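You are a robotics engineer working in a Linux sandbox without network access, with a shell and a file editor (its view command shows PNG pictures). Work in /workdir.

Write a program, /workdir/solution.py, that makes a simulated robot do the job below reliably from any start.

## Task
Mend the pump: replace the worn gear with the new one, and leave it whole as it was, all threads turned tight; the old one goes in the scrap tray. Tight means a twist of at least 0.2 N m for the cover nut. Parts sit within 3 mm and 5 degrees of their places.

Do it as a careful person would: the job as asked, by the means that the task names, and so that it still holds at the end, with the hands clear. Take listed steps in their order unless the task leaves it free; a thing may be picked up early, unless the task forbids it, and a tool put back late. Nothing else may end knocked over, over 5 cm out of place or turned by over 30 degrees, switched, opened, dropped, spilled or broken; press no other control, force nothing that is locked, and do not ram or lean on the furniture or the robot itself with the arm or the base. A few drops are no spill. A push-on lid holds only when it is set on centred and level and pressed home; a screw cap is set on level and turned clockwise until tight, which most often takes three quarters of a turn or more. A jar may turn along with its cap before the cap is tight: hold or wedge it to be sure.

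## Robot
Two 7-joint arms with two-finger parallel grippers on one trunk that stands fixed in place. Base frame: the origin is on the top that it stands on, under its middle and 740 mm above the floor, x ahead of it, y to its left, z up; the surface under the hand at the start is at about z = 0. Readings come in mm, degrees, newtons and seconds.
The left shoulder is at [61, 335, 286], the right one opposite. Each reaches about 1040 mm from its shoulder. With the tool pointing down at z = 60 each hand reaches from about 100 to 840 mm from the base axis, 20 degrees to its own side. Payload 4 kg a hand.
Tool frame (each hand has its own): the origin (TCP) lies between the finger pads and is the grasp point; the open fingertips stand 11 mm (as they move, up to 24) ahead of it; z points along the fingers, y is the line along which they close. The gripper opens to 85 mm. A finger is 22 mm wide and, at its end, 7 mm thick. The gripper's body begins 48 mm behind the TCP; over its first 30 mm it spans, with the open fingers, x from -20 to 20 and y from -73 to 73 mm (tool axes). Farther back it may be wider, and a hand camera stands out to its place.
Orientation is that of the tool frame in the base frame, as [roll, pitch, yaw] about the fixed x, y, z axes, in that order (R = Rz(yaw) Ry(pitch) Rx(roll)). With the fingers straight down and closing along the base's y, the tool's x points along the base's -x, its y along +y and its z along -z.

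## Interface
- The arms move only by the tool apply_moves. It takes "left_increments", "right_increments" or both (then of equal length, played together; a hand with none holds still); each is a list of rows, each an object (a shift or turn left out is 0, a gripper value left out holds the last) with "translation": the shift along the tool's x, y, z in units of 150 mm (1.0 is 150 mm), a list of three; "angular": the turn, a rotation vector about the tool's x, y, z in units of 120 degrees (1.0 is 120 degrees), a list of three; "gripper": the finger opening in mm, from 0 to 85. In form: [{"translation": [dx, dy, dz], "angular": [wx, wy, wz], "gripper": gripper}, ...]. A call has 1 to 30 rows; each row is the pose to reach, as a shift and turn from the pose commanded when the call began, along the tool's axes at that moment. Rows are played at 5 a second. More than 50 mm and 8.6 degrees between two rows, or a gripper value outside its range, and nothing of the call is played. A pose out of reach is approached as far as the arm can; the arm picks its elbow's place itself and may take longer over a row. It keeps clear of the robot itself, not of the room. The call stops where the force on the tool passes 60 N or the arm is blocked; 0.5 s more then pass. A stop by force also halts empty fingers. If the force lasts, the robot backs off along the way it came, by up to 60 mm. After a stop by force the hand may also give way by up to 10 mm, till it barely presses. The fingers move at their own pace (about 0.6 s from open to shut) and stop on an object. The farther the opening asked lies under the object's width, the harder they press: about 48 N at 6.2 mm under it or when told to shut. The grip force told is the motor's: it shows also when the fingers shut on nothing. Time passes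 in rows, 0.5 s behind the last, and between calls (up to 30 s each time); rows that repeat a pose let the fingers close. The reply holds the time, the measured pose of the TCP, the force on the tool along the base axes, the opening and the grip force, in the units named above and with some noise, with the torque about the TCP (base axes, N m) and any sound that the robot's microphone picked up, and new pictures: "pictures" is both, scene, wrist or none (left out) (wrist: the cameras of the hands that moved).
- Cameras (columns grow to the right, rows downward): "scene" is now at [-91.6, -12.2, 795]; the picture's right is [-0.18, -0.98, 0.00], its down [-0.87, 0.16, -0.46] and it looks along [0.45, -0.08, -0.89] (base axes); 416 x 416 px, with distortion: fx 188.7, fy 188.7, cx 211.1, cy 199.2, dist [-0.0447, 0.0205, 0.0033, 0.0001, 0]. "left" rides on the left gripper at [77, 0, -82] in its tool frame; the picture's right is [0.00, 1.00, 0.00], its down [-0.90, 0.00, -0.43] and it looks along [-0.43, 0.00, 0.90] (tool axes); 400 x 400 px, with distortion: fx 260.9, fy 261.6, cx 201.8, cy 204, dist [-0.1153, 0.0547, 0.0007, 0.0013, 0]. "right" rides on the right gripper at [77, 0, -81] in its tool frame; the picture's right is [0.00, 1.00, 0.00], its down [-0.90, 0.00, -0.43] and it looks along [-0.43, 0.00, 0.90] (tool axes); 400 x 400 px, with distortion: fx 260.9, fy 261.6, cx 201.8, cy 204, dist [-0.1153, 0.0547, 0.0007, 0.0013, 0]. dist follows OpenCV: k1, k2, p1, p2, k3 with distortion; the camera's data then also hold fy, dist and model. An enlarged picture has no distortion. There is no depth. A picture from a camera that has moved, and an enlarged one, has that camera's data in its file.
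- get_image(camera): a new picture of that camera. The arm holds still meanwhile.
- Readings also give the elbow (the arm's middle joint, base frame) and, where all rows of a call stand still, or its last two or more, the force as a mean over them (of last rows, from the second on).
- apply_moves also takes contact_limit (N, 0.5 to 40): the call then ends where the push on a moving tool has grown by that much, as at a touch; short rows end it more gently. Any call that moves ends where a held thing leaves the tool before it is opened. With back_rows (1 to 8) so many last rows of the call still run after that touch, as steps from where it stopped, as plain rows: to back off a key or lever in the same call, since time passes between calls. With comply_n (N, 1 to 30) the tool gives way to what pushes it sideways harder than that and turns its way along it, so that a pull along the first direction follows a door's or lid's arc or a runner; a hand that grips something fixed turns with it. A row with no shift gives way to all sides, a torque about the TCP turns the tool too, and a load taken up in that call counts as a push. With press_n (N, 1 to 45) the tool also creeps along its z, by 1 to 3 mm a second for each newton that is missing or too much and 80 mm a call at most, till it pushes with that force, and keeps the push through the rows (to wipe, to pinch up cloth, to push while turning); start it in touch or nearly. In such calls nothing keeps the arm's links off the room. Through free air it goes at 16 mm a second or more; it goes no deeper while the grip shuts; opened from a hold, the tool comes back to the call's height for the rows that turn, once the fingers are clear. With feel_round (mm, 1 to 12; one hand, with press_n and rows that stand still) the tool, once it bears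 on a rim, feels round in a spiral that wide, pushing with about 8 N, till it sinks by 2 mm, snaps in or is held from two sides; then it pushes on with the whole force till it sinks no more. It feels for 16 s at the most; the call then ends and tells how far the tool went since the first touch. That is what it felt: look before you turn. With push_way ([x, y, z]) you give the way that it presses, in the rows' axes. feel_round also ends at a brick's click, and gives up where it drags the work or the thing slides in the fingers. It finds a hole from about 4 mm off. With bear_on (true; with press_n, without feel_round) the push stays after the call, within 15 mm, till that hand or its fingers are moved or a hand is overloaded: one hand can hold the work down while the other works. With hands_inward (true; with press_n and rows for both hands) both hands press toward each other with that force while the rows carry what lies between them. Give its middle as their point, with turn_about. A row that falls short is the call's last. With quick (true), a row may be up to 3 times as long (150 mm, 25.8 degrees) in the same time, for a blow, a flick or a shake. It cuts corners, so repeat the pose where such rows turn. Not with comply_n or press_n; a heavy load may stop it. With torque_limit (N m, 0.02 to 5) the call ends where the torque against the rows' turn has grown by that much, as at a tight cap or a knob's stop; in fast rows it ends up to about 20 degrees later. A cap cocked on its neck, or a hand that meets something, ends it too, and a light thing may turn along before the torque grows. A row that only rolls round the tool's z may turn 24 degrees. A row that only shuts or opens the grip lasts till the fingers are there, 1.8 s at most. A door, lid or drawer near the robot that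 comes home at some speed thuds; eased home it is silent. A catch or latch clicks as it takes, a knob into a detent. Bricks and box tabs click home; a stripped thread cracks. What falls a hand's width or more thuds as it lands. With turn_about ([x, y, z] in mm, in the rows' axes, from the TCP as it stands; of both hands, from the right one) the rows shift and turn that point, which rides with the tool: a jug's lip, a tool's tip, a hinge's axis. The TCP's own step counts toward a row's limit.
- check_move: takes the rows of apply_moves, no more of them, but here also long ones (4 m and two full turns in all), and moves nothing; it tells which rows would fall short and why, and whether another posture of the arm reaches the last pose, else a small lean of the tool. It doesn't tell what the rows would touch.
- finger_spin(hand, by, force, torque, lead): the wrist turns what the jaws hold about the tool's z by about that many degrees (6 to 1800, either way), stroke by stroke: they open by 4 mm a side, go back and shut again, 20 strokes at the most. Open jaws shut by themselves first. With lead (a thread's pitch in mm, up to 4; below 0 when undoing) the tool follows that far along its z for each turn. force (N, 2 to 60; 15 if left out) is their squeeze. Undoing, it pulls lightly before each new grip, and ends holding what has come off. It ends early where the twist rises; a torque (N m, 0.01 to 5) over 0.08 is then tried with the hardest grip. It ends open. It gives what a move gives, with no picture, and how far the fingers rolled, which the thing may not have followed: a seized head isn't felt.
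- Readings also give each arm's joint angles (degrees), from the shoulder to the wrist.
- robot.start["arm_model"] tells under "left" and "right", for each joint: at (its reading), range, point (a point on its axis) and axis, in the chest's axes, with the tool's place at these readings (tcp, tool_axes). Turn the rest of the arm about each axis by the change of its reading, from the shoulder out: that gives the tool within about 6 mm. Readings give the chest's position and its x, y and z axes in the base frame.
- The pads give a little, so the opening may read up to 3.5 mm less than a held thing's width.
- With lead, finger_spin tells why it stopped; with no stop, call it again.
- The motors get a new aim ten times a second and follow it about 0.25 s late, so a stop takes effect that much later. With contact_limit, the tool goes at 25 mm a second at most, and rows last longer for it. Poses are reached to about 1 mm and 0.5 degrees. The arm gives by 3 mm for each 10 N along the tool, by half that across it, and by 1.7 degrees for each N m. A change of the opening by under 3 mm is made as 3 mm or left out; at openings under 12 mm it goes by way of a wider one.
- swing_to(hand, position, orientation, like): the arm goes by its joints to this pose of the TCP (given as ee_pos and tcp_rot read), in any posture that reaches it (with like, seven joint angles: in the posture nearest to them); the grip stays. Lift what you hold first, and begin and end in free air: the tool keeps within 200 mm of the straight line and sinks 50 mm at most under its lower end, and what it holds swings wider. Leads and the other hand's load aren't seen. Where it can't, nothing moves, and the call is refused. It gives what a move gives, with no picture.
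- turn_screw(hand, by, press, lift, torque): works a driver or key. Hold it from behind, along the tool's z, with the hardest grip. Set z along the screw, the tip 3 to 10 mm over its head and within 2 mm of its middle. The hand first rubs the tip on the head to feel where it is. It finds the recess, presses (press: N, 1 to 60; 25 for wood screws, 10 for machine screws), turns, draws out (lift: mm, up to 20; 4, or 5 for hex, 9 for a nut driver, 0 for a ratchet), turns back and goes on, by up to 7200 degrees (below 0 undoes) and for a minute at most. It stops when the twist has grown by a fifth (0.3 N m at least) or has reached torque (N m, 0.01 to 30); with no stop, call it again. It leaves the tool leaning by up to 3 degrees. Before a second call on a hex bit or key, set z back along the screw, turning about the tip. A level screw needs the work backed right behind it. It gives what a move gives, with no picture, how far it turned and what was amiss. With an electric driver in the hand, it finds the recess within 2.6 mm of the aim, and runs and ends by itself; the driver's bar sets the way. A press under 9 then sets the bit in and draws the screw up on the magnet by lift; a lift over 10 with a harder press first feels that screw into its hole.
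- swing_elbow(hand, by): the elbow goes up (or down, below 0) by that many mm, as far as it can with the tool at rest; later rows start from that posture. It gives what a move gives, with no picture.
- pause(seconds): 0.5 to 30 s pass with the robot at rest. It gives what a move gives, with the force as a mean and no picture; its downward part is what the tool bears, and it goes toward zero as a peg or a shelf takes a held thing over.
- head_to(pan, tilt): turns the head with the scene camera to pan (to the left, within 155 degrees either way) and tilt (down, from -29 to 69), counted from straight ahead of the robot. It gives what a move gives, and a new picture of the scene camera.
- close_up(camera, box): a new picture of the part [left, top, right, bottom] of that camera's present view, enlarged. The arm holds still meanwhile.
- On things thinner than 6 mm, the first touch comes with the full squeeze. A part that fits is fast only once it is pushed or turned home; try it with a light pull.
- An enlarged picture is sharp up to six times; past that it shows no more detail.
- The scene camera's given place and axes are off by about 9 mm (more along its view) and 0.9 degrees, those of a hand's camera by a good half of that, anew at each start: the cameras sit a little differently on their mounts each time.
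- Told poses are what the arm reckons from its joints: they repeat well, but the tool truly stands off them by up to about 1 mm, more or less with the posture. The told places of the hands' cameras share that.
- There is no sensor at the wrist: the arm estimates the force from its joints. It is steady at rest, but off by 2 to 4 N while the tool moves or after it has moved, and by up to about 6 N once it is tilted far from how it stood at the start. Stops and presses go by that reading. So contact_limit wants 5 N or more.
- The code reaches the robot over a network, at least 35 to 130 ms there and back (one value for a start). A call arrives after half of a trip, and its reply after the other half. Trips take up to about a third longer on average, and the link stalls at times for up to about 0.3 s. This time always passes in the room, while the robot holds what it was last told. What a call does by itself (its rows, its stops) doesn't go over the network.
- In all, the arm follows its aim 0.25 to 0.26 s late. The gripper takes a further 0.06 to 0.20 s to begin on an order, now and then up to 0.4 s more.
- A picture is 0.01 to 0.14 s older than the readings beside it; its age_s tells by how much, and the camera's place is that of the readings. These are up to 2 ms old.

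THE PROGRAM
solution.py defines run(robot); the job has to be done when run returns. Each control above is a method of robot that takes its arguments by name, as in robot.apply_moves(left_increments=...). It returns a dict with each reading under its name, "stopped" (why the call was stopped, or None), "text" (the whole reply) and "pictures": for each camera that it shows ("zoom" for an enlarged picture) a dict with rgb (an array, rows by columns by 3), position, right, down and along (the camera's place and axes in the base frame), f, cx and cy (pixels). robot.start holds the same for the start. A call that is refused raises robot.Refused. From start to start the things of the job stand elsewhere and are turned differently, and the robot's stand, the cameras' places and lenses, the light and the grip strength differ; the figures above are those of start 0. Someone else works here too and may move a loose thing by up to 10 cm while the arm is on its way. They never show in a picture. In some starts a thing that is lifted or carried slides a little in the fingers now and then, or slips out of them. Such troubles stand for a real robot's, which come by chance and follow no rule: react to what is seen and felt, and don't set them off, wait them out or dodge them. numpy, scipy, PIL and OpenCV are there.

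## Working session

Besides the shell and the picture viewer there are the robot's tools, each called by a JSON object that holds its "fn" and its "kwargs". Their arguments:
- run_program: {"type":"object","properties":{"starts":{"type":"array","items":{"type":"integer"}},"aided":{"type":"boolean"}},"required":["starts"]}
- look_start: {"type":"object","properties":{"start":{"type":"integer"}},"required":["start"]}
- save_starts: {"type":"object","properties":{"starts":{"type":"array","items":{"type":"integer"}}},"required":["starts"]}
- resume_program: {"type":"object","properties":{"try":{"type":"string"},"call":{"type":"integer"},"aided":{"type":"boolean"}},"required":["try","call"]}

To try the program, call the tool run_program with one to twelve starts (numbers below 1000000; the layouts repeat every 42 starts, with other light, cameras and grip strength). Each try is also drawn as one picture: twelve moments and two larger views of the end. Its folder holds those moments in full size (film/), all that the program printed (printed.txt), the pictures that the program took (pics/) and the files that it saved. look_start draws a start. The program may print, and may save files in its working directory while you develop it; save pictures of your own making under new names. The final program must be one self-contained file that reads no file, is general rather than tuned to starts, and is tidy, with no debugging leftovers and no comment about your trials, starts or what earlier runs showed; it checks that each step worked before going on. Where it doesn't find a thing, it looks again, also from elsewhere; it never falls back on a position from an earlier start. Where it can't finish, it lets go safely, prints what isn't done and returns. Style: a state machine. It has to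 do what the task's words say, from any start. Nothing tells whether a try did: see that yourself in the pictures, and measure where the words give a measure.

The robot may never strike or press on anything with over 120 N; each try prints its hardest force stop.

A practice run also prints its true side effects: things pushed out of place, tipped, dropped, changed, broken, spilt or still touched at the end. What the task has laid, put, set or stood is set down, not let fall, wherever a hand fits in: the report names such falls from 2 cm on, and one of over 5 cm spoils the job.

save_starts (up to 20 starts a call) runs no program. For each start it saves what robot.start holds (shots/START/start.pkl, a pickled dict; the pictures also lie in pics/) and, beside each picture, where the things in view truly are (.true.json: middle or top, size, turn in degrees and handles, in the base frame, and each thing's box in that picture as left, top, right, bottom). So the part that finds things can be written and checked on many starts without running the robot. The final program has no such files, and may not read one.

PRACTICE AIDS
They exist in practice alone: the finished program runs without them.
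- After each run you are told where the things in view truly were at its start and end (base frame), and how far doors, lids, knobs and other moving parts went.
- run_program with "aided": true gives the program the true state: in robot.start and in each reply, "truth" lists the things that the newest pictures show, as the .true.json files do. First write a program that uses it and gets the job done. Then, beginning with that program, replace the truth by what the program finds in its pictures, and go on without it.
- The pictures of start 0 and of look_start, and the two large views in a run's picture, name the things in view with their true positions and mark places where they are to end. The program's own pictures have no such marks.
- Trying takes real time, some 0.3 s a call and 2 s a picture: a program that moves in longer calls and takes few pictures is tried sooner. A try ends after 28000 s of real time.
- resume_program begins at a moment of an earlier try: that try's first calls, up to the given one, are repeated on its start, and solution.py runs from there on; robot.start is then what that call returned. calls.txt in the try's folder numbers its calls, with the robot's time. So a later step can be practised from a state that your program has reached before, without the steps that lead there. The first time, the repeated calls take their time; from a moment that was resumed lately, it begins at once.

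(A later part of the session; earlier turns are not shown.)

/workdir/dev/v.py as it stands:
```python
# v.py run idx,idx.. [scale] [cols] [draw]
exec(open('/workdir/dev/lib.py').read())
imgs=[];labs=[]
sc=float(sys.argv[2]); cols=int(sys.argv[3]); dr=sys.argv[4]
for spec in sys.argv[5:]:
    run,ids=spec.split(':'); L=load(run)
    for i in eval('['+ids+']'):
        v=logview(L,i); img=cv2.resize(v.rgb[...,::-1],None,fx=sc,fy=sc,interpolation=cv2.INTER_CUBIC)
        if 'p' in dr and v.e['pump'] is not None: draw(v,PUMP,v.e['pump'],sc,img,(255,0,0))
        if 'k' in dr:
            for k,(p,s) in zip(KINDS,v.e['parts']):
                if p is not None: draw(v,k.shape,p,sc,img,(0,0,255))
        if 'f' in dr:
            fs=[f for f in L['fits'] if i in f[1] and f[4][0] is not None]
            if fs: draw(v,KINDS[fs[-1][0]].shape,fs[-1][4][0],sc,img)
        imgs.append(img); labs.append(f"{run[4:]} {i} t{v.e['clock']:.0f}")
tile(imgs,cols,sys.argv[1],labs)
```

{"fn": "run_program", "kwargs": {"starts": [16,35,36,37,1,7,12,20,27,39], "aided": true}}

```text
start 16: the program ran to its end; ended at 681 s after 571 calls; force stops 0; side effects: none; picture: runs/025_start16/film.png
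truly, at the start (base frame, mm): new gear middle [212.0, 255.0, 22.0], turned -129.0 degrees; pump cover middle [213.0, 90.0, 62.0], turned -90.0 degrees; cover nut middle [213.0, 136.0, 73.0], turned -90.0 degrees; cover nut middle [213.0, 44.0, 73.0], turned -90.0 degrees; scrap tray top [203.0, -250.0, 4.0], turned -90.0 degrees; leaflet middle [564.0, 138.0, 133.0], turned -103.0 degrees
truly, at the end (base frame, mm): pump cover middle [213.0, 90.0, 62.0], turned -90.0 degrees; cover nut middle [213.0, 44.0, 79.0], turned -8.0 degrees; cover nut middle [213.0, 136.0, 79.0], turned -34.0 degrees; worn gear middle [202.0, -243.0, 22.0], turned -63.0 degrees; scrap tray top [203.0, -250.0, 4.0], turned -90.0 degrees; leaflet middle [564.0, 138.0, 133.0], turned -103.0 degrees; scrap tray middle [203.0, -250.0, 15.0], turned -90.0 degrees; long roller middle [-27.0, -170.0, 23.0], turned -98.0 degrees
The pump is mended.
('inspect', 0) setbacks 7

start 35: the program ran to its end; ended at 901 s after 728 calls; force stops 0; side effects: none; picture: runs/025_start35/film.png
truly, at the start (base frame, mm): new gear middle [176.0, 265.0, 22.0], turned 98.0 degrees; pump cover middle [213.0, 90.0, 62.0], turned -90.0 degrees; cover nut middle [213.0, 136.0, 73.0], turned -90.0 degrees; cover nut middle [213.0, 44.0, 73.0], turned -90.0 degrees; scrap tray top [203.0, -250.0, 4.0], turned -90.0 degrees; leaflet middle [545.0, -32.0, 133.0], turned -79.0 degrees
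truly, at the end (base frame, mm): pump cover middle [214.0, 89.0, 62.0], turned 90.0 degrees; cover nut middle [213.0, 136.0, 79.0], turned -172.0 degrees; cover nut middle [213.0, 44.0, 79.0], turned 165.0 degrees; worn gear middle [209.0, -248.0, 20.0], turned -21.0 degrees; scrap tray top [203.0, -250.0, 4.0], turned -90.0 degrees; leaflet middle [545.0, -32.0, 133.0], turned -79.0 degrees; scrap tray middle [203.0, -250.0, 15.0], turned -90.0 degrees; long roller middle [-27.0, -170.0, 23.0], turned -98.0 degrees
The pump is mended.
('inspect', 0) setbacks 7

start 36: the program ran to its end; ended at 658 s after 500 calls; force stops 0; side effects: none; picture: runs/025_start36/film.png
truly, at the start (base frame, mm): new gear middle [124.0, 186.0, 22.0], turned -92.0 degrees; pump cover middle [263.0, 140.0, 62.0], turned -90.0 degrees; cover nut middle [263.0, 186.0, 73.0], turned -90.0 degrees; cover nut middle [263.0, 94.0, 73.0], turned -90.0 degrees; scrap tray top [253.0, -200.0, 4.0], turned -90.0 degrees; leaflet middle [571.0, 78.0, 133.0], turned -92.0 degrees; gear holder middle [228.0, 470.0, 9.0], turned -90.0 degrees; scrap tray middle [253.0, -200.0, 15.0], turned -90.0 degrees
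truly, at the end (base frame, mm): pump cover middle [263.0, 140.0, 62.0], turned -90.0 degrees; cover nut middle [263.0, 186.0, 79.0], turned -111.0 degrees; cover nut middle [263.0, 94.0, 79.0], turned 149.0 degrees; worn gear middle [250.0, -202.0, 26.0], turned -98.0 degrees; scrap tray top [253.0, -200.0, 4.0], turned -90.0 degrees; leaflet middle [571.0, 78.0, 133.0], turned -92.0 degrees; scrap tray middle [253.0, -200.0, 15.0], turned -90.0 degrees; long roller middle [23.0, -120.0, 23.0], turned -98.0 degrees; gear holder middle [228.0, 470.0, 9.0], turned -90.0 degrees
The pump is mended.
('inspect', 0) setbacks 5

start 37: the program ran to its end; ended at 846 s after 694 calls; force stops 0; side effects: none; picture: runs/025_start37/film.png
truly, at the start (base frame, mm): new gear middle [103.0, 188.0, 22.0], turned -81.0 degrees; pump cover middle [263.0, 140.0, 62.0], turned -90.0 degrees; cover nut middle [263.0, 186.0, 73.0], turned -90.0 degrees; cover nut middle [263.0, 94.0, 73.0], turned -90.0 degrees; scrap tray top [253.0, -200.0, 4.0], turned -90.0 degrees; leaflet middle [542.0, 106.0, 133.0], turned -106.0 degrees; scrap tray middle [253.0, -200.0, 15.0], turned -90.0 degrees; gear holder middle [228.0, 470.0, 9.0], turned -90.0 degrees
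truly, at the end (base frame, mm): pump cover middle [263.0, 140.0, 62.0], turned -90.0 degrees; cover nut middle [263.0, 94.0, 79.0], turned -176.0 degrees; cover nut middle [263.0, 186.0, 79.0], turned -141.0 degrees; worn gear middle [249.0, -203.0, 23.0], turned -51.0 degrees; scrap tray top [253.0, -200.0, 4.0], turned -90.0 degrees; leaflet middle [542.0, 106.0, 133.0], turned -106.0 degrees; scrap tray middle [253.0, -200.0, 15.0], turned -90.0 degrees; long roller middle [23.0, -120.0, 23.0], turned -98.0 degrees
The pump is mended.
('inspect', 0) setbacks 8

start 1: the program ran to its end; ended at 852 s after 709 calls; force stops 0; side effects: none; picture: runs/025_start1/film.png
truly, at the start (base frame, mm): new gear middle [207.0, -137.0, 16.0], turned 61.0 degrees; pump cover middle [510.0, -87.0, 62.0], turned 0.0 degrees; cover nut middle [464.0, -87.0, 73.0], turned 0.0 degrees; cover nut middle [556.0, -87.0, 73.0], turned 0.0 degrees; scrap tray top [850.0, -97.0, 4.0], turned 0.0 degrees; gear holder middle [247.0, -208.0, 9.0], turned -34.0 degrees; leaflet middle [532.0, 300.0, 133.0], turned -3.0 degrees; long roller middle [770.0, -327.0, 23.0], turned -8.0 degrees
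truly, at the end (base frame, mm): drive gear middle [494.0, -87.0, 47.0], turned 0.0 degrees; pump cover middle [510.0, -87.0, 62.0], turned 0.0 degrees; cover nut middle [464.0, -87.0, 79.0], turned 96.0 degrees; cover nut middle [556.0, -87.0, 79.0], turned -81.0 degrees; scrap tray top [850.0, -97.0, 4.0], turned 0.0 degrees; leaflet middle [532.0, 300.0, 133.0], turned -3.0 degrees; gear holder middle [247.0, -208.0, 9.0], turned -34.0 degrees
The pump is mended.
('inspect', 0) setbacks 15

start 7: the program ran to its end; ended at 805 s after 675 calls; force stops 0; side effects: none; picture: runs/025_start7/film.png
truly, at the start (base frame, mm): new gear middle [248.0, -206.0, 22.0], turned -67.0 degrees; pump cover middle [510.0, -87.0, 62.0], turned 0.0 degrees; cover nut middle [464.0, -87.0, 73.0], turned 0.0 degrees; cover nut middle [556.0, -87.0, 73.0], turned 0.0 degrees; scrap tray top [850.0, -97.0, 4.0], turned 0.0 degrees; leaflet middle [587.0, 197.0, 133.0], turned -10.0 degrees
truly, at the end (base frame, mm): pump cover middle [510.0, -87.0, 62.0], turned 0.0 degrees; cover nut middle [464.0, -87.0, 79.0], turned -37.0 degrees; cover nut middle [556.0, -87.0, 79.0], turned 100.0 degrees; worn gear middle [812.0, -93.0, 23.0], turned -1.0 degrees; scrap tray top [850.0, -97.0, 4.0], turned 0.0 degrees; leaflet middle [587.0, 197.0, 133.0], turned -10.0 degrees; gear holder middle [180.0, -122.0, 9.0], turned 0.0 degrees
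The pump is mended.
('inspect', 0) setbacks 8

start 12: the program ran to its end; ended at 767 s after 654 calls; force stops 0; side effects: none; picture: runs/025_start12/film.png
truly, at the start (base frame, mm): new gear middle [115.0, 159.0, 22.0], turned 58.0 degrees; pump cover middle [263.0, 140.0, 62.0], turned -90.0 degrees; cover nut middle [263.0, 186.0, 73.0], turned -90.0 degrees; cover nut middle [263.0, 94.0, 73.0], turned -90.0 degrees; scrap tray top [253.0, -200.0, 4.0], turned -90.0 degrees; leaflet middle [533.0, 181.0, 133.0], turned -107.0 degrees; scrap tray middle [253.0, -200.0, 15.0], turned -90.0 degrees; gear holder middle [228.0, 470.0, 9.0], turned -90.0 degrees
truly, at the end (base frame, mm): pump cover middle [263.0, 140.0, 62.0], turned -90.0 degrees; cover nut middle [263.0, 186.0, 79.0], turned 98.0 degrees; cover nut middle [263.0, 94.0, 79.0], turned 104.0 degrees; worn gear middle [251.0, -192.0, 20.0], turned -150.0 degrees; scrap tray top [253.0, -200.0, 4.0], turned -90.0 degrees; leaflet middle [533.0, 181.0, 133.0], turned -107.0 degrees; scrap tray middle [253.0, -200.0, 15.0], turned -90.0 degrees; long roller middle [23.0, -120.0, 23.0], turned -98.0 degrees
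The pump is mended.
('inspect', 0) setbacks 9

start 20: the program ran to its end; ended at 534 s after 406 calls; force stops 0; side effects: none; picture: runs/025_start20/film.png
truly, at the start (base frame, mm): new gear middle [184.0, 139.0, 22.0], turned -109.0 degrees; pump cover middle [213.0, -10.0, 62.0], turned -90.0 degrees; cover nut middle [213.0, 36.0, 73.0], turned -90.0 degrees; cover nut middle [213.0, -56.0, 73.0], turned -90.0 degrees; scrap tray top [203.0, -350.0, 4.0], turned -90.0 degrees; leaflet middle [565.0, 26.0, 133.0], turned -82.0 degrees; scrap tray middle [203.0, -350.0, 15.0], turned -90.0 degrees
truly, at the end (base frame, mm): pump cover middle [213.0, -10.0, 62.0], turned -90.0 degrees; cover nut middle [213.0, 36.0, 79.0], turned -127.0 degrees; cover nut middle [213.0, -56.0, 79.0], turned 111.0 degrees; worn gear middle [204.0, -349.0, 22.0], turned -72.0 degrees; scrap tray top [203.0, -350.0, 4.0], turned -90.0 degrees; long roller middle [-27.0, -270.0, 23.0], turned -98.0 degrees; scrap tray middle [203.0, -350.0, 15.0], turned -90.0 degrees; leaflet middle [565.0, 26.0, 133.0], turned -82.0 degrees
The pump is mended.
('inspect', 0) setbacks 5

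start 27: the program ran to its end; ended at 567 s after 431 calls; force stops 0; side effects: none; picture: runs/025_start27/film.png
truly, at the start (base frame, mm): new gear middle [228.0, 204.0, 22.0], turned 104.0 degrees; pump cover middle [213.0, -60.0, 62.0], turned -90.0 degrees; cover nut middle [213.0, -14.0, 73.0], turned -90.0 degrees; cover nut middle [213.0, -106.0, 73.0], turned -90.0 degrees; scrap tray top [203.0, -400.0, 4.0], turned -90.0 degrees; leaflet middle [509.0, -54.0, 133.0], turned -72.0 degrees; scrap tray middle [203.0, -400.0, 15.0], turned -90.0 degrees
truly, at the end (base frame, mm): pump cover middle [213.0, -60.0, 62.0], turned -90.0 degrees; cover nut middle [213.0, -14.0, 79.0], turned 85.0 degrees; cover nut middle [213.0, -106.0, 79.0], turned 173.0 degrees; worn gear middle [185.0, -398.0, 22.0], turned 108.0 degrees; scrap tray top [203.0, -400.0, 4.0], turned -90.0 degrees; leaflet middle [510.0, -54.0, 133.0], turned -72.0 degrees; scrap tray middle [203.0, -400.0, 15.0], turned -90.0 degrees; long roller middle [-27.0, -320.0, 23.0], turned -98.0 degrees
The pump is mended.
('inspect', 0) setbacks 5

start 39: the program ran to its end; ended at 679 s after 518 calls; force stops 0; side effects: none; picture: runs/025_start39/film.png
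truly, at the start (base frame, mm): new gear middle [77.0, -212.0, 22.0], turned -35.0 degrees; pump cover middle [510.0, -87.0, 62.0], turned 0.0 degrees; cover nut middle [464.0, -87.0, 73.0], turned 0.0 degrees; cover nut middle [556.0, -87.0, 73.0], turned 0.0 degrees; scrap tray top [850.0, -97.0, 4.0], turned 0.0 degrees; leaflet middle [415.0, 249.0, 133.0], turned -11.0 degrees; long roller middle [770.0, -327.0, 23.0], turned -8.0 degrees
truly, at the end (base frame, mm): new gear middle [525.0, -87.0, 47.0], turned 54.0 degrees; pump cover middle [510.0, -87.0, 62.0], turned 0.0 degrees; cover nut middle [464.0, -87.0, 79.0], turned 173.0 degrees; cover nut middle [556.0, -87.0, 79.0], turned 81.0 degrees; scrap tray top [845.0, -93.0, 4.0], turned 0.0 degrees; leaflet middle [415.0, 249.0, 133.0], turned -11.0 degrees; gear holder middle [180.0, -122.0, 9.0], turned 0.0 degrees
The pump is mended.
('inspect', 0) setbacks 7
```

```bash
cd /workdir; for r in runs/025*; do echo == $r; grep -h "Setback\|Traceback\|stopped" $r/log.txt | grep -v "left the fingers" | cut -c1-220; done; sed -n '/SCRAP_WORN/,/FIT_COVER/p' runs/025_start39/log.txt | cut -c1-200
```

```text
== runs/025_start1
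[ 324] Setback while taking the cover off: the cover is no longer where it was.
[ 345] Setback while taking the cover off: the cover is no longer where it was.
[ 376] Setback while taking the cover off: the cover does not come off.
[ 408] Setback while taking the cover off: the cover does not come off.
[ 437] Setback while taking the cover off: the cover does not come off.
[ 463] Setback while taking the cover off: the cover does not come off.
[ 601] Setback while putting the new gear in: the right arm fell short: out of reach.
[ 654] Setback while putting the new gear in: the new gear cannot be brought to the free place.
[ 764] Setback while putting the cover nuts on: the right arm fell short: out of reach.
== runs/025_start12
[ 373]     apply_moves [] ['stopped in row 1 (right hand): the held thing left the tool; the commanded pose is now the measured one']
[ 503]     apply_moves [] ['stopped in row 2 (right hand): the held thing left the tool; the commanded pose is now the measured one']
[ 602] Setback while putting the cover nuts on: the right arm fell short: cut.
[ 632]     apply_moves [] ['heard: thud, thud', 'stopped in row 5 (right hand): the held thing left the tool; the commanded pose is now the measured one']
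[ 680]     apply_moves [] ['stopped in row 2 (right hand): the held thing left the tool; the commanded pose is now the measured one']
== runs/025_start16
[ 571] Setback while putting the cover nuts on: the cover nut is no longer where it was.
== runs/025_start20
[ 434]     apply_moves [] ['stopped in row 2 (right hand): the held thing left the tool; the commanded pose is now the measured one']
== runs/025_start27
== runs/025_start35
[ 420] Setback while putting the new gear in: the new gear is no longer where it was.
[ 646]     apply_moves ['press_n', 'feel_round', 'push_way'] ['the right tool went since the first touch: [0.6, -1.7, -23.9]', 'stopped in row 2 (right hand): it sank and bears again, or is held from two sides; the comma
[ 650] Setback while putting the cover nuts on: the cover nut is no longer where it was.
== runs/025_start36
[ 368] Setback while putting the new gear in: the fingers shut at 0 mm, not at 12 mm.
== runs/025_start37
[ 310]     apply_moves ['contact_limit'] ['stopped in row 6 (right hand): the held thing left the tool; the commanded pose is now the measured one']
[ 555]     apply_moves [] ['stopped in row 6 (right hand): the held thing left the tool; the commanded pose is now the measured one']
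[ 670] Setback while putting the cover nuts on: the cover nut is no longer where it was.
== runs/025_start39
[ 382] Setback while putting the worn gear into the scrap tray: the tray is no longer where it was.
[ 407] Setback while putting the new gear in: the fingers shut at 0 mm, not at 35 mm.
== runs/025_start7
[ 550] Setback while putting the cover on: the fingers shut at 0 mm, not at 28 mm.
[ 775] Setback while putting the cover nuts on: the right arm fell short: out of reach.
[ 325] SCRAP_WORN_GEAR 0 call 187
[ 332]   measure scrap tray [848.8 -95.   15. ] True [43, 45] 1.00 [847.8 -96.1  -0. ] y0.1 t0.0 err [-2.2  0.9 -0. ] dyaw 0.1 ttilt 0
[ 335]   check worn gear [47] 0.91 [523.  -87.3  25.5] y18.4 t0.0 err [-2.  -0.3 -0. ] dyaw 0.4 ttilt 0
[ 343]   take worn gear ('right', 'lean 0 gap 12.0') 9
[ 343]   TEST DROP worn gear [788.8 -82.3  58.8]
[ 346] Setback while putting the worn gear into the scrap tray: the worn gear left the fingers.
[ 357]   measure worn gear [672.5 -28.8  15. ] True [50, 52] 0.82 [660.4 -33.9   3.8] y36.8 t43.4 err [-2.2  0.5  0.4] dyaw 11.8 ttilt 43
[ 366]   check worn gear [54] 0.92 [660.8 -33.9   3.6] y36.9 t43.4 err [-1.8  0.5  0.2] dyaw 11.9 ttilt 43
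[ 372]   take worn gear ('right', 'lean 0 gap 35.5') 331
[ 374]   check scrap tray [56] 1.00 [848.1 -96.1  -0. ] y0.1 t0.0 err [-1.9  0.9 -0. ] dyaw 0.1 ttilt 0
[ 380]   lowered lean 24 short 7.4
[ 382]   check scrap tray [59] 0.50 [848.1 -96.1  -0. ] y0.1 t0.0 err [ 3.1 -3.1 -0. ] dyaw 0.1 ttilt 0
[ 382] Setback while putting the worn gear into the scrap tray: the tray is no longer where it was.
[ 390]   measure scrap tray [845.1 -88.2  15. ] True [62, 64] 0.90 [842.4 -92.1  -0. ] y-0.3 t0.0 err [-2.6  0.9 -0. ] dyaw -0.3 ttilt 0
[ 392]   check scrap tray [67] 1.00 [843.1 -92.4   0. ] y-0.3 t0.0 err [-1.9  0.6  0. ] dyaw -0.3 ttilt 0
[ 392] FIT_NEW_GEAR 0 call 264
[ 395]   check drive gear [70] 0.88 [492.2 -87.3  25.5] y0.4 t0.0 err [-1.8 -0.3 -0. ] dyaw 0.4 ttilt 0
[ 395]   take new gear None 10
[ 398]   spot new gear [ 357.4 -116.5] view 71
[ 402]   check new gear [73] 0.85 [  76.6 -213.5    0. ] y109.4 t0.0 err [-0.4 -1.5 -0.5] dyaw 0.4 ttilt 0
[ 407] Setback while putting the new gear in: the fingers shut at 0 mm, not at 35 mm.
[ 419]    check_move: row 17, 18, 19, 20, 21, 22, 23, 24, 25, 26, 27, 28, 29, 30 (row 17: the arm would meet the robot's body; short by 11.0 mm and 6.0 degrees; another pos
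[ 444]   calibrate left [1.6 1.1 6. ] [-0.76, -0.35, -0.15] pump [507.3 -86.2  -0. ] y0.1 t0.0
[ 449]   measure new gear [  10.3 -189.2   15. ] True [76, 84] 0.80 [  26.1 -191.3    4.7] y101.3 t43.8 err [ 0.9 -0.   1.3] dyaw -2.7 ttilt 43
[ 461]   check drive gear [87] 0.91 [492.6 -87.   25.5] y0.4 t0.0 err [-1.4 -0.  -0. ] dyaw 0.4 ttilt 0
[ 461]   take new gear None 10
[ 464]   spot new gear [ 358.3 -101.4] view 88
[ 473]   check new gear [90] 0.88 [  25.3 -191.8    4.1] y101.2 t43.3 err [ 0.2 -0.4  0.7] dyaw -2.8 ttilt 43
[ 479]   take new gear ('right', 'lean 28 gap 36.0') 383
[ 479]   TEST DROP new gear [  25.3 -192.   332.8]
[ 482]     apply_moves [] ['heard: thud']
[ 483] Setback while putting the new gear in: the new gear left the fingers.
[ 507]   measure new gear [ 201.1 -247.5   15. ] True [93, 95] 0.76 [ 184.3 -242.4   30.9] y-162.3 t124.7 err [-1.3  1.   2.7] dyaw -0.3 ttilt 124
[ 514]   check drive gear [98] 0.89 [493.  -86.9  25.5] y0.3 t0.0 err [-1.   0.1 -0. ] dyaw 0.3 ttilt 0
[ 514]   take new gear None 0
[ 517]   spot new gear [ 358.1 -131.7] view 99
[ 522]   check new gear [101] 0.85 [ 184.3 -242.7   30.7] y-162.3 t125.1 err [-1.3  0.8  2.3] dyaw -0.3 ttilt 124
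[ 528]   take new gear ('right', 'lean 44 gap 35.5') 157
[ 538]   lowered lean 38 short 7.0
[ 544]   measure new gear [ 357.5 -132.3   15. ] True [104, 106] 0.86 [ 346.3 -125.1    4.2] y-55.0 t42.8 err [-2.1  0.4  0.9] dyaw -0.0 ttilt 43
[ 547]   check drive gear [109] 0.89 [492.6 -86.7  25.5] y0.3 t0.0 err [-1.4  0.3 -0. ] dyaw 0.3 ttilt 0
[ 550]   check new gear [111] 0.86 [ 346.9 -125.     4. ] y-54.9 t42.8 err [-1.5  0.6  0.8] dyaw 0.1 ttilt 43
[ 556]   take new gear ('right', 'lean 43 gap 12.0') 10
[ 560]   hold new gear [113] 0.83 [ 0.9 -0.5 50.4] tilt 0.5 err [-0.8  0.4  0.3] dyaw -0.0 ttilt 0
[ 563]   push_home True [-0.  -0.2 -0.4] err [-1.3  0.8 -0.4] dyaw -0.2 ttilt 0
[ 566]   check new gear [115] 0.84 [523.3 -86.3  25.5] y53.9 t0.0 err [-1.7  0.7 -0. ] dyaw -0.1 ttilt 0
[ 566] FIT_COVER 0 call 404
```

```bash
cd /workdir; cut -c1-190 runs/025_start1/log.txt | grep -v "free?"
```

```text
[   0] SURVEY 0 call None
[  15]   survey pump [522.7 -84.1   0. ] y0.8 t0.0 leaflet [537.1 305.6  -0. ] y-1.5 t0.0 tray [870.5 -90.2   0. ] y0.0 t0.0 right
[  15] MEASURE_PUMP 0 call 11
[  27]   calibrate right [5.  1.5 4.7] [-0.05, -0.37, -0.39] pump [510.2 -87.2   0. ] y-0.2 t0.0
[  27] FIND_NEW_GEAR 0 call 23
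[  38]   measure new gear [ 219.8 -139.3   15. ] True [16, 18] 0.84 [ 207.9 -154.9   29.4] y-119.0 t123.3 err [0.5 0.  1.6] dyaw -0.0 ttilt 123
[  38] UNDO_NUT 0 call 36
[  49]   check cover nut [20] 0.77 [463.8 -88.1  60. ] y-0.3 t0.0 err [-0.2 -1.1  0.5] dyaw -0.3 ttilt 0
[ 147] PARK_NUT 0 call 78
[ 147]   TEST DROP cover nut [500.5 -52.2 123. ]
[ 150] Setback while laying the cover nuts aside: the cover nut left the fingers.
[ 160]   measure cover nut [432.9   9.3  15. ] True [23, 25] 0.88 [439.3  17.2   4.5] y-71.0 t69.9 err [ 0.8 -0.3 -1.9] dyaw 4.0 ttilt 71
[ 160] UNDO_NUT 1 call 96
[ 169]   check cover nut [27] 0.78 [555.5 -87.7  60. ] y-0.3 t0.0 err [-0.5 -0.7  0.5] dyaw -0.3 ttilt 0
[ 271] PARK_NUT 1 call 139
[ 273]   spot cover nut [525.9  47.5] view 28
[ 282]   lowered lean 0 short 8.5
[ 282]   check cover nut [30] 0.74 [527.1  47.4  -0. ] y-40.3 t0.0 err [ 1.1 -0.6 -0.5] dyaw -4.3 ttilt 0
[ 282] PARK_COVER 0 call 150
[ 285]   spot cover [ 509.5 -222.4] view 31
[ 289]   check cover [33] 0.75 [510.2 -87.4  50.9] y-0.3 t0.0 err [ 0.2 -0.4 -0.1] dyaw -0.3 ttilt 0
[ 296]   take cover ('right', 'lean 0 gap 28.1') 2
[ 296]   TEST DROP cover [ 513.2 -115.5   94.2]
[ 298] Setback while taking the cover off: the cover left the fingers.
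[ 313]   measure cover [510.1 -87.2  60.9] True [36, 38] 0.78 [511.2 -88.1  73.8] y0.1 t169.5 err [ -2.8   0.2 -13. ] dyaw 0.1 ttilt 11
[ 320]   spot cover [ 374.3 -191.1] view 39
[ 324]   check cover [41] 0.00 [511.2 -88.1  73.8] y0.1 t169.5 err [ -2.8   0.2 -13. ] dyaw 0.1 ttilt 11
[ 324] Setback while taking the cover off: the cover is no longer where it was.
[ 338]   measure cover [509.1 -87.2  60.9] True [44, 46] 0.78 [511.2 -88.1  73.9] y0.0 t169.3 err [ -2.8   0.2 -12.9] dyaw 0.0 ttilt 11
[ 342]   spot cover [ 373.6 -191.6] view 47
[ 345]   check cover [49] 0.00 [511.2 -88.1  73.9] y0.0 t169.3 err [ -2.8   0.2 -12.9] dyaw 0.0 ttilt 11
[ 345] Setback while taking the cover off: the cover is no longer where it was.
[ 361]   measure cover [509.1 -87.4  60.9] True [52, 54] 0.90 [509.5 -87.9  65.1] y-0.0 t10.7 err [-0.5 -0.2 -0.1] dyaw -0.0 ttilt 11
[ 367]   spot cover [ 508.6 -222.4] view 55
[ 370]   check cover [57] 0.87 [510.1 -88.2  65.1] y-0.0 t10.5 err [ 0.1 -0.4 -0.1] dyaw -0.0 ttilt 11
[ 376] Setback while taking the cover off: the cover does not come off.
[ 392]   measure cover [510.4 -87.4  60.9] True [60, 62] 0.85 [509.8 -87.7  64.6] y-0.2 t10.7 err [-0.2 -1.   0.4] dyaw -0.2 ttilt 11
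[ 395]   spot cover [ 509.6 -222.4] view 63
[ 402]   check cover [65] 0.85 [510.4 -87.8  64.6] y-0.2 t10.8 err [ 0.5 -1.   0.4] dyaw -0.2 ttilt 11
[ 408] Setback while taking the cover off: the cover does not come off.
[ 423]   measure cover [510.2 -87.7  60.9] True [68, 70] 0.93 [509.8 -87.5  64.7] y-0.3 t11.1 err [-0.1 -0.7  0.5] dyaw -0.3 ttilt 11
[ 426]   spot cover [ 509.7 -222.7] view 71
[ 430]   check cover [73] 0.82 [510.2 -87.2  64.7] y-0.3 t10.6 err [ 0.2 -0.4  0.5] dyaw -0.3 ttilt 11
[ 437] Setback while taking the cover off: the cover does not come off.
[ 451]   measure cover [510.6 -87.1  60.9] True [76, 78] 0.85 [509.6 -87.6  64.4] y-0.3 t11.0 err [-0.3 -0.8  0.2] dyaw -0.3 ttilt 11
[ 454]   spot cover [ 509.9 -222.1] view 79
[ 456]   check cover [81] 0.91 [510.  -87.5  64.5] y-0.4 t10.8 err [ 0.1 -0.6  0.3] dyaw -0.4 ttilt 11
[ 463] Setback while taking the cover off: the cover does not come off.
[ 477]   measure cover [509.7 -87.3  60.9] True [84, 86] 0.88 [509.9 -87.8  64.3] y-0.3 t10.9 err [-0.  -0.9  0.1] dyaw -0.3 ttilt 11
[ 480]   spot cover [ 508.9 -222.3] view 87
[ 483]   check cover [89] 0.86 [510.2 -86.8  64.3] y-0.3 t10.9 err [0.2 0.2 0.1] dyaw -0.3 ttilt 11
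[ 491]   take cover ('right', 'lean 12 gap 51.9') 560
[ 497]   lowered lean 1 short 8.1
[ 497]   check cover [91] 0.87 [ 508.7 -222.2   -0. ] y-0.3 t0.0 err [-0.3 -0.2 -0. ] dyaw -0.3 ttilt 0
[ 497] LOOK_INSIDE 0 call 354
[ 499] SCRAP_WORN_GEAR 0 call 358
[ 507]   measure scrap tray [854.8 -96.   15. ] True [96, 98] 0.89 [849.6 -98.1  -0. ] y-0.3 t0.0 err [-0.4 -1.1 -0. ] dyaw -0.3 ttilt 0
[ 510]   check worn gear [100] 0.94 [524.8 -88.1  25.5] y15.9 t0.0 err [-0.2 -1.1 -0. ] dyaw -0.1 ttilt 0
[ 518]   take worn gear ('right', 'lean 0 gap 11.9') 9
[ 518]   TEST DROP worn gear [557.1 -83.9  98.3]
[ 520] Setback while putting the worn gear into the scrap tray: the worn gear left the fingers.
[ 529]   measure worn gear [521.6 -88.3  50.9] True [103, 105] 0.86 [541.1 -82.2  46. ] y19.3 t65.0 err [-0.2 -0.7  1.1] dyaw 0.3 ttilt 67
[ 536]   check worn gear [107] 0.90 [541.5 -81.5  46.2] y19.1 t65.0 err [ 0.1 -0.   1.3] dyaw 0.1 ttilt 67
[ 543]   take worn gear ('right', 'lean 0 gap 34.5') 515
[ 546]   check scrap tray [109] 1.00 [849.9 -97.5  -0. ] y-0.3 t0.0 err [-0.1 -0.5 -0. ] dyaw -0.3 ttilt 0
[ 551]   lowered lean 32 short 10.0
[ 553]   check scrap tray [112] 1.00 [850.1 -98.3  -0. ] y-0.3 t0.0 err [ 0.1 -1.3 -0. ] dyaw -0.3 ttilt 0
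[ 553] FIT_NEW_GEAR 0 call 418
[ 556]   check drive gear [115] 0.95 [494.4 -87.8  25.5] y-0.3 t0.0 err [ 0.4 -0.8 -0. ] dyaw -0.3 ttilt 0
[ 556]   take new gear None 0
[ 558]   spot new gear [ 359.8 -101.9] view 116
[ 562]   check new gear [118] 0.81 [ 207.4 -154.9   29. ] y-118.5 t123.3 err [-0.   0.1  1.2] dyaw 0.5 ttilt 123
[ 568]   take new gear ('right', 'lean 44 gap 35.7') 212
[ 568]   TEST DROP new gear [ 208.3 -157.9   55.5]
[ 571] Setback while putting the new gear in: the new gear left the fingers.
[ 589]   wound right True [12.7, -41.8, -75.3, 132.9, -30.0, 74.4, 61.1]
[ 591]   measure new gear [ -54.8 -185.7   15. ] True [127, 129] 0.80 [ -65.  -188.2   18.7] y-173.5 t89.6 err [0.4 0.1 0.8] dyaw -0.5 ttilt 90
[ 601] Setback while putting the new gear in: the right arm fell short: out of reach.
[ 620]   calibrate left [ 0.  -1.7  4.6] [-0.36, -0.3, -0.27] pump [509.9 -87.9  -0. ] y-0.4 t0.0
[ 622]   check drive gear [138] 0.93 [495.6 -87.6  25.5] y0.1 t0.0 err [ 1.6 -0.6 -0. ] dyaw 0.1 ttilt 0
[ 622]   take new gear None 0
[ 628]    check_move: row 1, 2, 3, 4, 5, 6, 7, 8, 9, 10, 11, 12, 13, 14, 15, 16, 17, 18, 19, 20, 21, 22, 23 (row 1: the arm would meet the robot's body; short by 31.0 mm an
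[ 635]   UNWIND right [127.1, 10.3, -7.3, 85.1, -5.7, 112.6, -14.0] [-127.9 -176.   399.4]
[ 640]   spot new gear [ 361.2 -102.9] view 139
[ 648]   wound right False [138.1, 25.4, -1.4, 123.7, 6.9, 52.3, -49.8]
[ 648]   check new gear [141] 0.81 [ -65.5 -188.1   18.6] y-173.3 t89.8 err [-0.1  0.3  0.7] dyaw -0.3 ttilt 90
[ 654]   take new gear ('right', 'lean 21 gap 36.0') 248
[ 654] Setback while putting the new gear in: the new gear cannot be brought to the free place.
[ 667]   spot new gear [ 361.2 -102.9] view 142
[ 674]   lowered lean 35 short 6.9
[ 680]   measure new gear [ 359.5 -102.4   15. ] True [145, 147] 0.88 [ 362.5 -115.9    3.4] y159.8 t43.1 err [ 0.5 -0.4  0.1] dyaw -0.2 ttilt 43
[ 683]   check drive gear [150] 0.98 [494.5 -87.4  25.5] y-0.4 t0.0 err [ 0.5 -0.4 -0. ] dyaw -0.4 ttilt 0
[ 688]   check new gear [152] 0.90 [ 361.6 -116.3    3.7] y159.7 t42.7 err [-0.4 -0.9  0.5] dyaw -0.3 ttilt 43
[ 693]   take new gear ('right', 'lean 43 gap 11.9') 10
[ 699]   hold new gear [154] 0.88 [ 0.7  0.2 51.2] tilt 0.3 err [1.6 0.1 0.6] dyaw -0.2 ttilt 0
[ 703]   push_home True [ 0.2 -0.3 -0.3] err [ 1.  -0.5 -0.3] dyaw -0.2 ttilt 0
[ 706]   check new gear [156] 0.89 [525.4 -87.1  25.5] y-18.2 t0.0 err [ 0.4 -0.1 -0. ] dyaw -0.2 ttilt 0
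[ 706] FIT_COVER 0 call 548
[ 708]   check cover [158] 0.79 [ 508.8 -222.8   -0. ] y-0.4 t0.0 err [-0.2 -0.8 -0. ] dyaw -0.4 ttilt 0
[ 712]   TEST DROP cover [ 508.8 -222.4   54.8]
[ 715] Setback while putting the cover on: the cover left the fingers.
[ 728]   measure cover [ 511.9 -223.1   13.4] True [161, 163] 0.77 [ 508.6 -225.6   -0. ] y0.5 t0.0 err [-0.4 -0.6 -0. ] dyaw -0.5 ttilt 0
[ 731]   check cover [165] 0.80 [ 509.  -225.4   -0. ] y0.4 t0.0 err [ 0.  -0.4 -0. ] dyaw -0.6 ttilt 0
[ 737]   take cover ('right', 'lean 0 gap 28.1') 2
[ 738]   hold cover [167] 0.80 [-0.5 -0.1 32.6] tilt 0.4 err [ 0.5 -0.5 -0.6] dyaw -0.2 ttilt 0
[ 742]   push_home True [ 0.  -0.1 -0. ] err [ 0.2  0.1 -0.1] dyaw -0.4 ttilt 0
[ 744]   check cover [169] 0.77 [510.1 -87.4  50.9] y-0.3 t0.0 err [ 0.1 -0.4 -0.1] dyaw -0.3 ttilt 0
[ 744] START_NUT 0 call 590
[ 744]   take cover nut None 0
[ 746]   spot cover nut [360.6 -41.6] view 170
[ 748]   check cover nut [172] 0.86 [439.   16.6   4. ] y-70.8 t69.5 err [ 0.5 -0.9 -2.3] dyaw 4.2 ttilt 71
[ 754]   take cover nut ('right', 'lean 20 gap 24.9') 180
[ 764] Setback while putting the cover nuts on: the right arm fell short: out of reach.
[ 772]   measure cover nut [362.7 -40.2  15. ] True [175, 177] 0.91 [362.9 -40.8   0. ] y-20.3 t0.0 err [-0.1 -0.8 -0.5] dyaw -6.3 ttilt 0
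[ 774]   check cover nut [179] 0.83 [363.  -40.2  -0. ] y-20.3 t0.0 err [-0.  -0.2 -0.5] dyaw -6.3 ttilt 0
[ 780]   take cover nut ('right', 'lean 0 gap 26.4') 24
[ 782]   hold cover nut [181] 0.96 [ 0.2  0.2 30.4] tilt 0.8 err [-0.7 -0.6 -0.3] dyaw -5.7 ttilt 0
[ 785]   push_home True [-1.  -0.2 -1.1] err [-0.4 -0.5 -0.6] dyaw -6.5 ttilt 0
[ 787]   check cover nut [183] 0.89 [464.3 -87.5  66. ] y-75.3 t0.0 err [ 0.3 -0.5  0.5] dyaw -6.3 ttilt 0
[ 787] START_NUT 1 call 640
[ 789]   check cover nut [185] 0.87 [526.8  47.6  -0. ] y-40.3 t0.0 err [ 0.8 -0.4 -0.5] dyaw -4.3 ttilt 0
[ 795]   take cover nut ('right', 'lean 0 gap 24.9') 24
[ 795]   TEST DROP cover nut [535.4  20.4  64.8]
[ 797] Setback while putting the cover nuts on: the cover nut left the fingers.
[ 808]   measure cover nut [477.6 -93.9  50.9] True [188, 190] 0.82 [524.3  43.2   3.7] y-38.5 t69.9 err [ 0.4 -0.4 -2.6] dyaw 5.5 ttilt 71
[ 808]   take cover nut None 0
[ 810]   spot cover nut [466.4  32.8] view 191
[ 814]   check cover nut [193] 0.90 [523.8  43.9   5.8] y-38.5 t70.0 err [-0.   0.3 -0.6] dyaw 5.5 ttilt 71
[ 820]   take cover nut ('right', 'lean 20 gap 24.9') 143
[ 833]   lowered lean 50 short 6.9
[ 833]   check cover nut [195] 0.89 [466.   32.9  -0. ] y-0.4 t0.0 err [-1.  -0.1 -0.5] dyaw 6.6 ttilt 0
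[ 836]   check cover nut [197] 0.83 [466.9  32.7  -0. ] y-0.4 t0.0 err [-0.1 -0.3 -0.5] dyaw 6.6 ttilt 0
[ 842]   take cover nut ('right', 'lean 0 gap 26.4') 24
[ 844]   hold cover nut [199] 0.92 [-0.4  0.  30.3] tilt 0.9 err [-0.9  0.5 -0.4] dyaw 6.7 ttilt 0
[ 847]   push_home True [-0.7  0.2 -1. ] err [-0.4 -0.4 -0.5] dyaw 5.6 ttilt 0
[ 849]   check cover nut [201] 0.92 [556.1 -87.6  66. ] y29.5 t0.0 err [ 0.1 -0.6  0.5] dyaw 5.5 ttilt 0
[ 849] INSPECT 0 call 703
[ 851]   check cover [204] 0.91 [509.7 -87.7  50.9] y-0.3 t0.0 err [-0.3 -0.7 -0.1] dyaw -0.3 ttilt 0
[ 852] The pump is mended.
[ 852] cpu 116 s, 205 pictures
```

```bash
cd /workdir; python3 dev/v.py /tmp/a.png 1 4 k 025_start39:55,56,57,58,72,73,74,75; grep -n "" runs/025_start39/calls.txt | sed -n '235,282p' | cut -d: -f2 | tr '\n' ';'
```

```text
235 374.3 s apply_moves;236 374.4 s get_image;237 374.5 s close_up;238 375.3 s apply_moves;239 377.4 s apply_moves;240 378.4 s apply_moves;241 379.7 s apply_moves;242 380.0 s check_move;243 381.9 s apply_moves;244 382.0 s get_image;245 382.1 s get_image;246 382.1 s close_up;247 383.2 s pause;248 384.3 s pause;249 384.6 s check_move;250 385.3 s apply_moves;251 385.4 s get_image;252 385.8 s check_move;253 386.9 s apply_moves;254 386.9 s get_image;255 387.0 s close_up;256 387.2 s check_move;257 389.6 s apply_moves;258 389.6 s get_image;259 389.8 s close_up;260 390.6 s check_move;261 391.9 s apply_moves;262 392.0 s get_image;263 392.1 s get_image;264 392.1 s close_up;265 392.4 s check_move;266 395.0 s apply_moves;267 395.1 s get_image;268 395.1 s get_image;269 395.3 s close_up;270 396.7 s check_move;271 398.0 s apply_moves;272 398.1 s get_image;273 399.0 s check_move;274 401.7 s apply_moves;275 401.8 s get_image;276 401.9 s close_up;277 402.9 s apply_moves;278 405.2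 s apply_moves;279 406.8 s apply_moves;280 407.8 s pause;281 408.9 s pause;282 410.1 s apply_moves;
```

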